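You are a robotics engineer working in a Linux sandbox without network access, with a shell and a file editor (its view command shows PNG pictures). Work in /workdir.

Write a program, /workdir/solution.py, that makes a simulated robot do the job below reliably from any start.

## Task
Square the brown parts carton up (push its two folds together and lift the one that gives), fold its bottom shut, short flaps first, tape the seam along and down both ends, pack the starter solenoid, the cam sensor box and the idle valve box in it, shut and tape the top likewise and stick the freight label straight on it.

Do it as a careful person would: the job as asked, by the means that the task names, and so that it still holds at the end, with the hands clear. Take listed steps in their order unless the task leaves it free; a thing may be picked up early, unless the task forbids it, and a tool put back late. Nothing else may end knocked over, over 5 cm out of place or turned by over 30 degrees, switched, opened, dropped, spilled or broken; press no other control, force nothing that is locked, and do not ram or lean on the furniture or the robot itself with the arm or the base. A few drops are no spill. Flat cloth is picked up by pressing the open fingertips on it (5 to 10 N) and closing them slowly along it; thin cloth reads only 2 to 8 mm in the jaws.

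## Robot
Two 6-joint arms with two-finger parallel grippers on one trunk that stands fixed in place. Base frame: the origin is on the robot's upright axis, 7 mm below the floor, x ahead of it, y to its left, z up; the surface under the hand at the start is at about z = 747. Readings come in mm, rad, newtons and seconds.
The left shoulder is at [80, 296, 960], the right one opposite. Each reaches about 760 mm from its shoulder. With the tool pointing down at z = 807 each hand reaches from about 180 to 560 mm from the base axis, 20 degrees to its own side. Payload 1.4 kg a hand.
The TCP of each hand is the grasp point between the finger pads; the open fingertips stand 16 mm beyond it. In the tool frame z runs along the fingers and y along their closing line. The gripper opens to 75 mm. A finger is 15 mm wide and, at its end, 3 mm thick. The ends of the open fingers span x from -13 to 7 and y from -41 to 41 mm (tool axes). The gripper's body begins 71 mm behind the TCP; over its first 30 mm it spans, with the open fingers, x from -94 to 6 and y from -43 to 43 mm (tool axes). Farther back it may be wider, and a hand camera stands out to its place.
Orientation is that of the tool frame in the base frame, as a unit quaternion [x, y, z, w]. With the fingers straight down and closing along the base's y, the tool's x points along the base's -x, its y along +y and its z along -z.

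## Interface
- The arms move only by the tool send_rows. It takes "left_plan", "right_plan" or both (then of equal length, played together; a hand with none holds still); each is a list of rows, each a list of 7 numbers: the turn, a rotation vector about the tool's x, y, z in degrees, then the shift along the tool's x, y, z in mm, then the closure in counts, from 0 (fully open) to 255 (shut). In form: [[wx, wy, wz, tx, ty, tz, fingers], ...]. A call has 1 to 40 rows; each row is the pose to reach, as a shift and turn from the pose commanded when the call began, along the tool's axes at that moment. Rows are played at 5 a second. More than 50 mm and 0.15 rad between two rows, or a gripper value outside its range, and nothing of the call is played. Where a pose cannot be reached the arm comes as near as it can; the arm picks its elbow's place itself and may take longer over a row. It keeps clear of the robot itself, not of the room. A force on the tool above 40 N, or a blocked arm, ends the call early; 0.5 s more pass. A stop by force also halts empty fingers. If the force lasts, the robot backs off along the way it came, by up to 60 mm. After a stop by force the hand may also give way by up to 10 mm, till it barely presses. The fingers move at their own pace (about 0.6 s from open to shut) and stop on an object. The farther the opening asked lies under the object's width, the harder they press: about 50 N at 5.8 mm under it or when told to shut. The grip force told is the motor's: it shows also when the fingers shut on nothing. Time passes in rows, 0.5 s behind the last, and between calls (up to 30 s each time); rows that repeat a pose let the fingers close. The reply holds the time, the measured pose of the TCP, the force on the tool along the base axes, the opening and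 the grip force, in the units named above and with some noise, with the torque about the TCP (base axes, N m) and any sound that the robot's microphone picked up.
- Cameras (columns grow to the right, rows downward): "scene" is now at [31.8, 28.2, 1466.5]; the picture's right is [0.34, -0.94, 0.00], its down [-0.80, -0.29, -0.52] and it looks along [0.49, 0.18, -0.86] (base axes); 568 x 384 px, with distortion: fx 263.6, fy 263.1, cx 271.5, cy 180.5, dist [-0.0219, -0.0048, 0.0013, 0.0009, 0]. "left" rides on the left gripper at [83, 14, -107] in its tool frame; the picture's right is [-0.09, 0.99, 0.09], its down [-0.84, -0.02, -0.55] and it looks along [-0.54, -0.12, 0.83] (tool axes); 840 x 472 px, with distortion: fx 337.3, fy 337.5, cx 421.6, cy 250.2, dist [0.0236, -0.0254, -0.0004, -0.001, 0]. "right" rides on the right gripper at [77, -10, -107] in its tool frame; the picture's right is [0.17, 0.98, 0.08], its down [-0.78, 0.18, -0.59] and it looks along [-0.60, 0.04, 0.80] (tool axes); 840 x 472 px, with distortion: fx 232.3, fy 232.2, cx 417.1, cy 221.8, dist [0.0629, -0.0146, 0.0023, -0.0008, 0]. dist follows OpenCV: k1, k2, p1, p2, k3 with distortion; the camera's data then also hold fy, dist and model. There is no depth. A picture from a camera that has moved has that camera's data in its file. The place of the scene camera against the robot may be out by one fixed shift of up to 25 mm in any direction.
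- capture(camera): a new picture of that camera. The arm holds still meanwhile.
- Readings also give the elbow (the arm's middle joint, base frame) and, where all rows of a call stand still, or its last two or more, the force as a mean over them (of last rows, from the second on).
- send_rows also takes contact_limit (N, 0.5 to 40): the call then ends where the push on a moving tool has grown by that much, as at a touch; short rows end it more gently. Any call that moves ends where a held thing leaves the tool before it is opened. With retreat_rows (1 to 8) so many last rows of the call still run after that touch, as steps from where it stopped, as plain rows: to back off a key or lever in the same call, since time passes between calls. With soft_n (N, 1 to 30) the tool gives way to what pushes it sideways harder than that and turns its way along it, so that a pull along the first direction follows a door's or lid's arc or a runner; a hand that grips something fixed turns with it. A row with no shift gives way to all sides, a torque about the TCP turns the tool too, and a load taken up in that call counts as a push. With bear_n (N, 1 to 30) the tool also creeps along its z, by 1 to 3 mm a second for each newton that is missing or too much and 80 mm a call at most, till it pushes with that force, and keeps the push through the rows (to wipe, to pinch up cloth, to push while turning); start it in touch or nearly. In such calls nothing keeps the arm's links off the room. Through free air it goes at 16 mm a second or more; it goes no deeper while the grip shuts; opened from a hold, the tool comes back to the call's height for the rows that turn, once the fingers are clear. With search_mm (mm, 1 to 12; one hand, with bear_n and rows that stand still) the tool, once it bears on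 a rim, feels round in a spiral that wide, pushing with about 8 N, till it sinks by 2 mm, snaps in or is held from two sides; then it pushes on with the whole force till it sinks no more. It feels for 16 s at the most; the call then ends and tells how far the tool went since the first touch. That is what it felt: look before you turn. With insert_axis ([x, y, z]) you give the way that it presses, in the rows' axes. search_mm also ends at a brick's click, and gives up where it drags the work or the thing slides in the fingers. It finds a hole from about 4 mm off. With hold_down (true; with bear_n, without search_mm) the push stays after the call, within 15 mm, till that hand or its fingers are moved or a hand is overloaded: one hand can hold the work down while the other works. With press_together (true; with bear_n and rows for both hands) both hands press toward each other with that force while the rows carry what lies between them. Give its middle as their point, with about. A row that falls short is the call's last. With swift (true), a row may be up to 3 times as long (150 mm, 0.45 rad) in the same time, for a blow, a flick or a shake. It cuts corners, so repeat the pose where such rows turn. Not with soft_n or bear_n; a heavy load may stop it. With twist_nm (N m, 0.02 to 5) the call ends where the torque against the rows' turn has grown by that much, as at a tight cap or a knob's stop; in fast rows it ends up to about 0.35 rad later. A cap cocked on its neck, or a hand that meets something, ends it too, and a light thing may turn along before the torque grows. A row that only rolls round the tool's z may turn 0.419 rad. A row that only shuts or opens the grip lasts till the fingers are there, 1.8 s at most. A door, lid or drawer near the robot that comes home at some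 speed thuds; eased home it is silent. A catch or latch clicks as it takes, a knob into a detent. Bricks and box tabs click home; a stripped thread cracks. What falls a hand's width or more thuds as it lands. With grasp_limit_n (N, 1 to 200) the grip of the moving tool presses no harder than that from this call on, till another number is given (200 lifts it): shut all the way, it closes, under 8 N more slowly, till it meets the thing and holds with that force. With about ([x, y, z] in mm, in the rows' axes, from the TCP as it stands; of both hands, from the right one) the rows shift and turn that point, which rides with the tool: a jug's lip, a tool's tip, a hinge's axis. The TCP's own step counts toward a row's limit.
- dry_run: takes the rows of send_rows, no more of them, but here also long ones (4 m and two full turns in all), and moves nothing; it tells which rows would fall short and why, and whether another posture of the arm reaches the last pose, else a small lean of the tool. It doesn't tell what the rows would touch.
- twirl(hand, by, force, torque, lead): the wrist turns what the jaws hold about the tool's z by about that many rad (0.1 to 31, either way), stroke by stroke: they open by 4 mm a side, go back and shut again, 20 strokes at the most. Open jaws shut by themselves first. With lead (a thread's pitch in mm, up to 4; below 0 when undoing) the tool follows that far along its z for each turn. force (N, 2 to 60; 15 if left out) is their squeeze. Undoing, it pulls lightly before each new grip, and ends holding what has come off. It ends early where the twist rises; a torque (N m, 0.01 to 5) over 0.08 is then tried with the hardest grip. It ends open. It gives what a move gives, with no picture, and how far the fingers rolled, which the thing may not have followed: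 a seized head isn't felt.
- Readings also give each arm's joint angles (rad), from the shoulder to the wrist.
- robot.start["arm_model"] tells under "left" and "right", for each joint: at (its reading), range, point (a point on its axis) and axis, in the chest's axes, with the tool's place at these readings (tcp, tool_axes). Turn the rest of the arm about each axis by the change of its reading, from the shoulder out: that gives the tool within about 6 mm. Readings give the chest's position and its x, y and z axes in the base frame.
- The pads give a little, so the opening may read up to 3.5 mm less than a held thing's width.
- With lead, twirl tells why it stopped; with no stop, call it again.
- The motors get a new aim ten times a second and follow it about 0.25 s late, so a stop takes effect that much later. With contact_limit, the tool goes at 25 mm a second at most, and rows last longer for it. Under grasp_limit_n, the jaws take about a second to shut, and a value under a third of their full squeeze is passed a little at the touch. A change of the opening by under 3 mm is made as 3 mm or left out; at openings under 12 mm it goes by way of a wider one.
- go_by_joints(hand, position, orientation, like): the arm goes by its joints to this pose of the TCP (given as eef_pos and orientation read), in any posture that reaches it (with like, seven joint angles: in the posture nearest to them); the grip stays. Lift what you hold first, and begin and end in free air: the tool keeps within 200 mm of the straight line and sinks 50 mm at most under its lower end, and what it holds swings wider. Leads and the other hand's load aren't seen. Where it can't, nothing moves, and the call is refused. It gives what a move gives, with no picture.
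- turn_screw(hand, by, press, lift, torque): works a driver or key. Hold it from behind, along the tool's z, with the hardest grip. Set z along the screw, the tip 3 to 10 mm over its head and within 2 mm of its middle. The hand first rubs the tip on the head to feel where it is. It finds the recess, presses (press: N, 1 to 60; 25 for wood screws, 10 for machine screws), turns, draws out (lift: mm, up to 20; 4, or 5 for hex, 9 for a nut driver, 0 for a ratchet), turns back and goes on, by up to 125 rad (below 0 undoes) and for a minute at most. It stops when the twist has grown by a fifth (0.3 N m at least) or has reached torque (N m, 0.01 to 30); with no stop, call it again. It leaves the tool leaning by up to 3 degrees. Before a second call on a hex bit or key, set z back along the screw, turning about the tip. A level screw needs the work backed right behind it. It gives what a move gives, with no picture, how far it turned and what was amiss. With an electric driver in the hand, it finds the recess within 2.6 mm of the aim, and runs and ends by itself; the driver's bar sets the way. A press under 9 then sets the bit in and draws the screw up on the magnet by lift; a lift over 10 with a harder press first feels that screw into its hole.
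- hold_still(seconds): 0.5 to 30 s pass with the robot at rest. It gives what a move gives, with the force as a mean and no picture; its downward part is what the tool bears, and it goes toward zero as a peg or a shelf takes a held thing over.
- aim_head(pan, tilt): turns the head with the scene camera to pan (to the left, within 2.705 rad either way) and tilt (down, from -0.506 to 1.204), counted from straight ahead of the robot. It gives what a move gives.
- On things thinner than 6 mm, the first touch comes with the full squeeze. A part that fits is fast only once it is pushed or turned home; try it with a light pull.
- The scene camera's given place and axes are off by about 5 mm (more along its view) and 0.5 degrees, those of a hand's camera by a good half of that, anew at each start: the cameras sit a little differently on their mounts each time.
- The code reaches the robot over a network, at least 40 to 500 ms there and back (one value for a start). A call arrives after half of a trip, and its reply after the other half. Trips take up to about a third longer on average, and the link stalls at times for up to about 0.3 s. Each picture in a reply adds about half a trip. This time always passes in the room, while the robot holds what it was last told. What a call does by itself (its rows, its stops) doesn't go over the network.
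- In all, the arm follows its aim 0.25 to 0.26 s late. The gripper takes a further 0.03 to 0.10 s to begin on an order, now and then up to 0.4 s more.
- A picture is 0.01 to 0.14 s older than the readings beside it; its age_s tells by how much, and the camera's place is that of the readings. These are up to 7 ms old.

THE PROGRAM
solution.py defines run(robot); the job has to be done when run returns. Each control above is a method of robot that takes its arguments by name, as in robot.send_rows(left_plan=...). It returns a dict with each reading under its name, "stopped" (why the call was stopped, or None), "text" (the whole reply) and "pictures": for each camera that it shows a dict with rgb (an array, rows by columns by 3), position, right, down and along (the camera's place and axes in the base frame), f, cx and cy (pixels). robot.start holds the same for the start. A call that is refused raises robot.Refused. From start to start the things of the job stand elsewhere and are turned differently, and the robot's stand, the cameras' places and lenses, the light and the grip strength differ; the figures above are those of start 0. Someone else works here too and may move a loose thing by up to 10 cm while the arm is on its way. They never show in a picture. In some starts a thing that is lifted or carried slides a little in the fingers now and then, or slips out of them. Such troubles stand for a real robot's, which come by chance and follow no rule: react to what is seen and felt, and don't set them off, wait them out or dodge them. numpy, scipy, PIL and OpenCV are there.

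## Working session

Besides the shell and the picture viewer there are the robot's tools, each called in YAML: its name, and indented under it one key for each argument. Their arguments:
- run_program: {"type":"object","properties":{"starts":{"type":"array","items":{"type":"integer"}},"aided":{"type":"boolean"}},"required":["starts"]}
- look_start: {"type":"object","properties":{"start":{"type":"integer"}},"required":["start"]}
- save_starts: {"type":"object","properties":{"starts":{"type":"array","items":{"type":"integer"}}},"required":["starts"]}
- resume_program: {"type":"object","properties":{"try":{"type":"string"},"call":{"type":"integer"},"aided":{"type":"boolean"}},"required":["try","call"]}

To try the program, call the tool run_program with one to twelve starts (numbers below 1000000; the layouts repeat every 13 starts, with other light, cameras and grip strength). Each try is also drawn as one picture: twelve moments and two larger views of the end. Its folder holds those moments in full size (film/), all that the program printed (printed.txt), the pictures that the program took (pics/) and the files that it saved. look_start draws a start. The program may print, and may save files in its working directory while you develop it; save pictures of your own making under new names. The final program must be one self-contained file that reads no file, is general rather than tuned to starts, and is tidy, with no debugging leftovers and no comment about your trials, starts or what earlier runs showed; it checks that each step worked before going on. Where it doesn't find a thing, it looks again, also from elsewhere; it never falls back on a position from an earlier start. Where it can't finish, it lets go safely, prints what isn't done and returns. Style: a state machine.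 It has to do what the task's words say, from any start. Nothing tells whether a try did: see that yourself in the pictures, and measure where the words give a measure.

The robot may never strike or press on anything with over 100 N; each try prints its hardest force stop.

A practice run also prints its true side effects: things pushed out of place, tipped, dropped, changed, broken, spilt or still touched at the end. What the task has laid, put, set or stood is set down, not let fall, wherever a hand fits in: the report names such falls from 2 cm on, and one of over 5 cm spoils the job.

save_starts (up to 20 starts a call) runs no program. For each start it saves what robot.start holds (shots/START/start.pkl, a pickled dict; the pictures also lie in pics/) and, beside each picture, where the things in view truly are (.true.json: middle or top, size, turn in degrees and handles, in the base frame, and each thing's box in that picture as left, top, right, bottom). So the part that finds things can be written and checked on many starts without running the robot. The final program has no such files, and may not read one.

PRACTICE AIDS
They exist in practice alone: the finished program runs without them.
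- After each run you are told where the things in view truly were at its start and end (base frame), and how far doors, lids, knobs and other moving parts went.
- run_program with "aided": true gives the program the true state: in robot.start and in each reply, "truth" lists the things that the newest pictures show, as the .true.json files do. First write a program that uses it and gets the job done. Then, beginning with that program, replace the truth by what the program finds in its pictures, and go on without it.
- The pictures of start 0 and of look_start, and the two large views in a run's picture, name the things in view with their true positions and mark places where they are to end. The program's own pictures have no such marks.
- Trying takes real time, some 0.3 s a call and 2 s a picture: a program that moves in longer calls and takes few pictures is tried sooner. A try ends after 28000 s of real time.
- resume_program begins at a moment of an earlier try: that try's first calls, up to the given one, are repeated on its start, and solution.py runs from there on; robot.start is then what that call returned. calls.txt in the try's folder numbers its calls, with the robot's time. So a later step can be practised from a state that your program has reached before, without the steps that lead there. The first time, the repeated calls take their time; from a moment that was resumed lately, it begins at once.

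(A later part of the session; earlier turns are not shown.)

resume_program:
  try: "133_start160"
  call: 266
  aided: true

```text
start 160: the program ran to its end; ended at 817 s after 47 calls; force stops 0; side effects: none; picture: runs/134_start160/film.png
truly, at the start (base frame, mm): brown parts carton middle [457.0, -135.0, 747.0], turned -73.0 degrees; starter solenoid middle [523.0, 266.0, 768.0], turned 67.0 degrees; brown parts carton inside top [414.0, -147.0, 828.0], turned -73.0 degrees; cam sensor box middle [398.0, 67.0, 767.0], turned -36.0 degrees; idle valve box middle [515.0, 100.0, 772.0], turned -178.0 degrees; freight label middle [692.0, 113.0, 820.0], turned -83.0 degrees; brown parts carton left bottom flap middle [363.0, -126.0, 753.0], turned to 0.0 degrees (shut 90.0, open 0.0); brown parts carton front bottom flap middle [369.0, -161.0, 747.0], turned to 0.0 degrees (shut 90.0, open 0.0); brown parts carton left wall middle [447.0, -101.0, 753.0], turned to 2.0 degrees (shut 90.0, open 0.0); brown parts carton back bottom flap middle [415.0, -314.0, 756.0], turned to 0.0 degrees (shut 90.0, open 0.0); brown parts carton back wall middle [502.0, -288.0, 756.0], turned to 178.0 degrees (shut 90.0, open 0.0); brown parts carton left top flap middle [530.0, -76.0, 753.0], turned to 0.0 degrees (shut 90.0, open 0.0); brown parts carton front top flap middle [544.0, -109.0, 747.0], turned to 0.0 degrees (shut 90.0, open 0.0); brown parts carton back top flap middle [590.0, -262.0, 756.0], turned to 0.0 degrees (shut 90.0, open 0.0)
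truly, at the end (base frame, mm): brown parts carton middle [390.0, -13.0, 797.0], turned -8.0 degrees; starter solenoid middle [418.0, -136.0, 775.0], turned -7.0 degrees; cam sensor box middle [441.0, -58.0, 774.0], turned -10.0 degrees; idle valve box middle [318.0, -83.0, 779.0], turned 174.0 degrees; freight label middle [692.0, 113.0, 820.0], turned -83.0 degrees; red tape gun middle [440.0, -570.0, 774.0], turned 31.0 degrees
truly, parts that move: brown parts carton left bottom flap turns from 90 (shut) to 0 (open) degrees: 0 at the start, -5.6 to 153.2 on the way, 89.9 at the end; brown parts carton front bottom flap turns from 90 (shut) to 0 (open) degrees: 0 at the start, 0 to 90.3 on the way, 90.2 at the end; brown parts carton left wall turns from 90 (shut) to 0 (open) degrees: 2 at the start, 2 to 135 on the way, 87.6 at the end; brown parts carton back bottom flap turns from 90 (shut) to 0 (open) degrees: 0 at the start, -2.7 to 90.3 on the way, 90.2 at the end; brown parts carton back wall turns from 90 (shut) to 0 (open) degrees: 178 at the start, 45 to 178 on the way, 92.4 at the end; brown parts carton left top flap turns from 90 (shut) to 0 (open) degrees: 0 at the start, 0 to 0 on the way, 0 at the end; brown parts carton front top flap turns from 90 (shut) to 0 (open) degrees: 0 at the start, -0.1 to 3.5 on the way, -0.1 at the end; brown parts carton back top flap turns from 90 (shut) to 0 (open) degrees: 0 at the start, 0 to 1.5 on the way, 1 at the end
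```

```bash
cd /workdir && grep -E "put_in<|!!|END" runs/134_start160/moves.txt | cut -c1-140; ./mk final; grep -n "#" solution.py | cut -c1-170; grep -n -E "open\(|pickle|truth|print\(" solution.py; sed -n 1,30p solution.py; sed -n '/^class Gun/,/^class Feeder/p' src/find.py; sed -n '/^def seek(/,/^def find_flat_carton/p' src/find.py
```

```text
  285 put_in<pack l[428 -63 794] d[2 0 3] r[0 0 0] F[0 0 -1] o48.0
  288 put_in<pack l[405 -72 978] d[0 0 0] r[0 0 0] F[0 0 0] o59.3
  308 put_in<pack l[301 -75 805] d[2 -1 2] r[0 0 0] F[2 -1 0] o58.9
  311 put_in<pack l[321 -78 983] d[1 -1 -1] r[0 0 0] F[1 -1 0] o69.8
END 313 fold_top_short 817 s cpu 16
1178:    # How it can come to rest: the direction of the edge that it has rolled over, and by how much.
1509:# The angle between the walls, the push on the folds and how far the right fingers reach down past theirs.
1903:# Places that a stroke passes: the roller along and over the seam, and the handle's lean.
2871:    def stands_open(self):
2884:        if self.stands_open():
2895:        if not self.stands_open():
3004:            print(f"Trouble in {self.STEPS[self.state]}: {trouble}.")
3012:        print("The carton is packed, taped and labelled.")
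3018:            print(f"The hands could not be drawn clear: {trouble}.")
3019:        print("Not done: " + ", ".join(list(self.STEPS.values())[list(self.STEPS).index(self.state):]) + ".")
import itertools
import math
from contextlib import suppress

import numpy as np
import cv2
from scipy.optimize import minimize
from scipy.spatial import ConvexHull, cKDTree
from scipy.spatial.transform import Rotation as Rot

X, Y, UP = np.eye(3)
HANDS = ("left", "right")
SIDE = {"left": 1.0, "right": -1.0}
JOINT_LO = np.array([-2.58309, -1.53589, 0.03491, -1.53589, 0.03491, -2.05949])
JOINT_HI = np.array([3.01942, 2.05949, 3.05433, 1.53589, 3.10669, 2.05949])
SHOULDER_Z, UPPER, FORE, FORE_BEND = 960.0, 264.0, math.hypot(245, 60), math.atan2(60, 245)
WRIST, TOOL_Z, TOOL_X = 74.0, 166.3, 44.0


def vec(*a):
    return np.array(a, float)


def unit(v):
    v = np.asarray(v, float)
    return v / np.linalg.norm(v)


def sind(deg):
    return np.sin(np.radians(deg))
class Gun(Thing):
    """The tape gun, x pointing from its handle to its roller and z away from the side plate that it ought to lie on."""
    area, yaws, turns, least = (130, 850, -720, -160), range(0, 360, 6), (0,), 0.75
    hand, weight, middle = "right", 4.4, vec(22, -5, -3)
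    handle, = box_edges([(pose([-81, -16, 0]), (133, 22, 28))])
    roll, roller = drum_edges(pose([43.5, 10.5, 0]), 54, 50), drum_edges(pose(ROLLER), ROLLER_RADIUS, 50)
    hubs = [drum_edges(pose([43.5, 10.5, z]), 36.7, 0.1) for z in (26, -26)]
    plate = np.array([[x, y, -29] for x, y in ((-38, -27), (-38, 25), (70, 25), (152, -46), (146, -57))])
    # How it can come to rest: the direction of the edge that it has rolled over, and by how much.
    RESTS = ((0, 0), (20.8, -90), (-15, -90), (-40, -90), (20.8, -180), (-7, 90))

    @staticmethod
    def balls():
        return np.array([[x, -16, 0, 17] for x in range(-135, -20, 22)]
                        + [[43.5 + 30 * cosd(a), 10.5 + 30 * sind(a), 0, 28] for a in range(0, 360, 45)]
                        + [[-141, -16, 0, 20], [105, -30, 0, 22], [*ROLLER, ROLLER_RADIUS]], float)

    def __init__(self):
        super().__init__("gun", RED, 29.0)
        self.come_to(self.RESTS[0])

    def rolled(self, edge, angle):
        """Its pose over the bench when it has rolled by an angle over that edge, which lies along x."""
        R = rot(X, angle) @ rot(UP, -edge)
        return pose(-min((solid @ R[2]).min() for solid in (self.handle, self.roll, self.roller, self.plate)) * UP, R)

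    def come_to(self, rest):
        lie = self.rolled(*rest)
        self.rest, self.level, self.solids = rest, lie[2, 3], self.hubs[:rest[1] == 0] + [self.handle]
        self.crown = vec(43.5, 10.5, 0) + 54 * lie[2, :3] if rest[1] % 180 else vec(30, 2, 26 * lie[2, 2])

    def agreement(self, view, votes, P):
        """How many pixels' votes for red and for tape speak for the pose P, and what share of its pixels that is."""
        eye = apply(inv(P), view.T[:3, 3])
        groups = {-81: [(self.handle, 1)], 43: [(self.roll, 2), (self.hubs[int(eye[2] < 0)], 1)], 149: [(self.roller, 2)]}
        pieces = [piece for x in sorted(groups, key=lambda x: -abs(x - eye[0])) for piece in groups[x]]
        drawing = np.zeros((view.h, view.w), np.uint8)
        for solid, colour in pieces + [(self.plate, 0)] * int(eye[2] < 0):
            drawing[silhouette(view, [apply(P, solid)]) > 0] = colour
        red, tape = votes[0][drawing == 1].sum(), votes[1][drawing == 2].sum()
        return red + tape, (min(red, tape) > 0) * (red + tape) / (np.count_nonzero(drawing) + 100)

    @staticmethod
    def votes(shades, own):
        return [np.where(np.isnan(own), 0, 2 * likely - 0.8) for likely in (own, likeness(shades, AMBER))]

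    def match(self, view, shades, own, placed, starts, reaches):
        if not self.rest[1]:
            return super().match(view, shades, own, placed, starts, reaches)
        votes = self.votes(shades, own)
        x = minimize(lambda x: -self.agreement(view, votes, placed(np.r_[x, 0])[0])[0], np.zeros(3), method="Nelder-Mead",
                     options={"initial_simplex": np.vstack([np.zeros(3), np.diag([10, 10, 6])]), "maxfev": 50}).x
        return np.r_[x, 0], 2 * self.agreement(view, votes, placed(np.r_[x, 0])[0])[1]

    def locate(self, rig, view, shades, hidden):
        """Once the gun is known it may have fallen, so then each way of resting is tried where it suits the picture best."""
        if self.P is None:
            return super().locate(rig, view, shades, hidden)
        own = np.where(hidden | off_bench(rig, view, self.overhang), np.nan, self.paint(shades)).astype(np.float32)
        red, tape = votes = self.votes(shades, own)
        spots = [(red, weight, (x, y, 0)) for x in range(-136, -20, 22) for weight, y in ((1, -16), (-0.3, -46), (-0.3, 14))]
        spots += [(tape, 0.7, (43.5 + 46 * cosd(a), 10.5 + 46 * sind(a), 0)) for a in range(0, 360, 45)]
        spots += [(red, -1, (-162, -16, 0)), (tape, 1, ROLLER)]
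        before, guesses = (self.rest, self.P), []
        for rest, half in itertools.product(self.RESTS, (0, 180)):
            self.come_to(rest)
            lie = self.rolled(*rest)
            marks = [(image, weight, apply(lie, [spot])) for image, weight, spot in spots]
            x, y, yaw = search(view, rig.table, self.area, range(half, half + 180, 6), marks)[1]
            self.P = pose([x, y, rig.table], rot(UP, yaw)) @ lie
            self.fit(rig, view, shades, own, 0.3, (8, 4, 2.5))
            guesses.append((*self.agreement(view, votes, self.P), rest, self.P))
        self.come_to(self.RESTS[0])
        flat = super().locate(rig, view, shades, hidden)
        count, share, rest, P = max(guesses, key=lambda guess: guess[0])
        if flat and (not rest[1] or 1.2 * self.agreement(view, votes, self.P)[0] > count):
            return True
        fallen = rest[1] != 0 and share > 0.2
        rest, self.P = (rest, P) if fallen else before
        self.come_to(rest)
        if fallen:
            self.plainness, self.lost = 0.0, False
            self.lay(rig, P)
        return fallen

    def marks(self, own, dark, bare):
        return [(own, 0.8, patch(43.5, 10.5, 55, 50, 50, 12)), (own, -0.4, rim(43.5, 10.5, 55, 88, 88)),
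                (own, 0.6, patch(-75, -16, 37, 110, 0, 10)), (own, -0.3, rim(-95, -16, 33, 140, 70))]

    def boxes(self, P):
        return [(P @ pose([-82, -16, 0]), (134, 24, 40)), (P @ pose([43.5, 10.5, -2]), (109, 109, 54)),
                (P @ pose([125, -35, -2]), (74, 58, 54))]


class Feeder(Thing):
def seek(rig, thing, view, shades, arms):
    others = [name for name in (*rig.things, "carton") if name != thing.name]
    return thing.locate(rig, view, shades, arms | covered(rig, view, others))


def look_down_on(rig, hand, x, y):
    """Like `survey`, but of one part of the bench and by a hand's camera."""
    mount = rig.arms[hand].mount
    sight, aims = mount[:3, :3] @ unit((0, -0.36, 1)), attitudes(-UP, 61, 12, 20)
    tools = tip_at(vec(x, y, rig.table), aims @ frame(sight, Y).T, mount[:3, 3] + 400 * sight)
    _, (T,) = handiest(rig, tools[:, None], 75, np.minimum(tools[:, 2, 3] - rig.table - 110, 25),
                       "a part of the bench cannot be looked at", -60 * aims[:, 2, 2], (hand,), ())
    travel(rig, hand, T, OPEN, rest=3)
    view = rig.look(hand)
    return view, against_bench(view, rig.table, x, y, 200), hidden_by_arms(rig, view)


def seek_all_over(rig, thing):
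    """Looks for a thing with the head, and then spot by spot with a hand's camera, the likeliest spot first."""
    sight = survey(rig)
    found = seek(rig, thing, *sight)
    likeliest = thing.guess(rig, *sight)[1][:2]
    near, far, right, left = thing.area
    spots = patch((near + far) / 2, (right + left) / 2, 0, far - near - 200, left - right - 200, 200)[:, :2]
    for spot in sorted([likeliest, *spots], key=lambda spot: np.linalg.norm(spot - likeliest)):
        with suppress(Failed):
            found = found or (seek(rig, thing, *look_down_on(rig, thing.hand, *spot))
                              and seek(rig, thing, *look_down_on(rig, thing.hand, *thing.P[:2, 3])))
    park(rig)
    return found


def find(rig, thing):
    if not seek_all_over(rig, thing):
        raise Failed(f"the {thing.name} is nowhere to be seen")


def draw_out(rig, thing, grip_room, shifts=INWARD):
    """Slides a thing, by the shut fingertips on its crown, to where grip_room(its pose) is wide. False if it cannot."""
    crown, hand, skip = apply(thing.P, thing.crown), thing.hand, (thing.name,)
    tools = tip_at(crown, attitudes(-UP, 60, 12, 20), TIP)
    upright = np.minimum(4 * (moved(tools, behind_tips()) @ vec(0, 0, 1, -1) - crown[2]).min(1) + 10, -20 * tools[:, 2, 2])
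    clear = min(footing(rig, thing.boxes(thing.P), skip), 8)

    def ways(shift):
        return np.stack([pose(step) @ tools for step in (40 * UP, 0 * UP, shift / 2, shift, shift + 40 * UP)], 1)

    def spare(shift):
        return np.minimum(leeway(rig, hand, ways(shift), (*skip, "arm"), 0), upright)

    def rooms(shift):
        yield on_bench(rig, *(crown + shift)[:2]) - 50
        yield 3 * (min(footing(rig, thing.boxes(pose(s * shift) @ thing.P), skip) for s in (0.2, 0.45, 0.7, 1)) - clear) + 20
        yield grip_room(pose(shift) @ thing.P)
        yield 1.5 * spare(shift).max()

    shift, room = roomiest(shifts, rooms, 18)
    if room < 5:
        return False
    above, *way, _ = ways(shift)[np.argmax(spare(shift))]
    down = 3 + 1.4 * thing.weight
    travel(rig, hand, above, SHUT)
    thing.lost = True
    rig.move(speed=55, rest=2, **{hand: [way[0], pushing(way[0], -down * UP)] + [
        pushing(T, 0.35 * (down + thing.weight) * unit(shift) - down * UP, apply(T, TIP)) for T in way]})
    rig.move(speed=80, **{hand: [rig.tool(hand), pose(40 * UP) @ rig.tool(hand)]})
    thing.lay(rig, pose(shift) @ thing.P)
    park(rig, hand)
    find(rig, thing)
    return True


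def card_map(rig, view, shades, arms):
    return view, np.where(arms | covered(rig, view, rig.things), np.nan, likeness(shades, BROWN)).astype(np.float32)


def fit_carton(found, carton):
    """The carton as the map shows it, and the share of its outline that fits."""
    flaps = np.r_[carton.bottom, carton.top]
    skew = 0 if carton.square < 5 or carton.bottom.min() > 80 else 8 if carton.bottom.max() < 15 else 3
    spread = np.r_[25, 25, 8, skew, 5 * ((flaps > 15) & (flaps < 80))]
    free = spread > 0

    def changed(x):
        d = np.zeros(12)
        d[free] = x
        rise = WIDTH / 2 * abs(carton.K[2, 1]) * (sind(carton.square + d[3]) - sind(carton.square))
        return Carton(pose(rise * UP) @ carton.shifted(*d[:3]), carton.square + d[3], carton.bottom + d[4:8], carton.top + d[8:])

    x, share = fit_outline([found], lambda x: box_edges(changed(x).boxes()), np.zeros(free.sum()), spread[free])
    return changed(x), share


def search_carton(rig, found, carton, reach, swing):
    """The carton shifted and turned to where most of it is card-coloured."""
    (x, y, z), (view, likely) = carton.K[:3, 3], found
    boxes = carton.boxes(pose([0, 0, z - rig.table], carton.K[:3, :3]))
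    points = outline_balls([(T, 0.9 * np.array(size)) for T, size in boxes])[::2, :3]
    points[:, 2] = 12 * np.round(points[:, 2] / 12)
    marks = [(np.nan_to_num(likely, nan=0.3), np.mean(points[:, 2] == level), points[points[:, 2] == level])
             for level in np.unique(points[:, 2])]
    _, place = search(view, rig.table, (x - reach, x + reach, y - reach, y + reach), range(-swing, swing + 1, 4), marks)
    return carton.at(carton.shifted(*(place - [x, y, 0])))


def find_flat_carton(rig, view, shades, arms):
```

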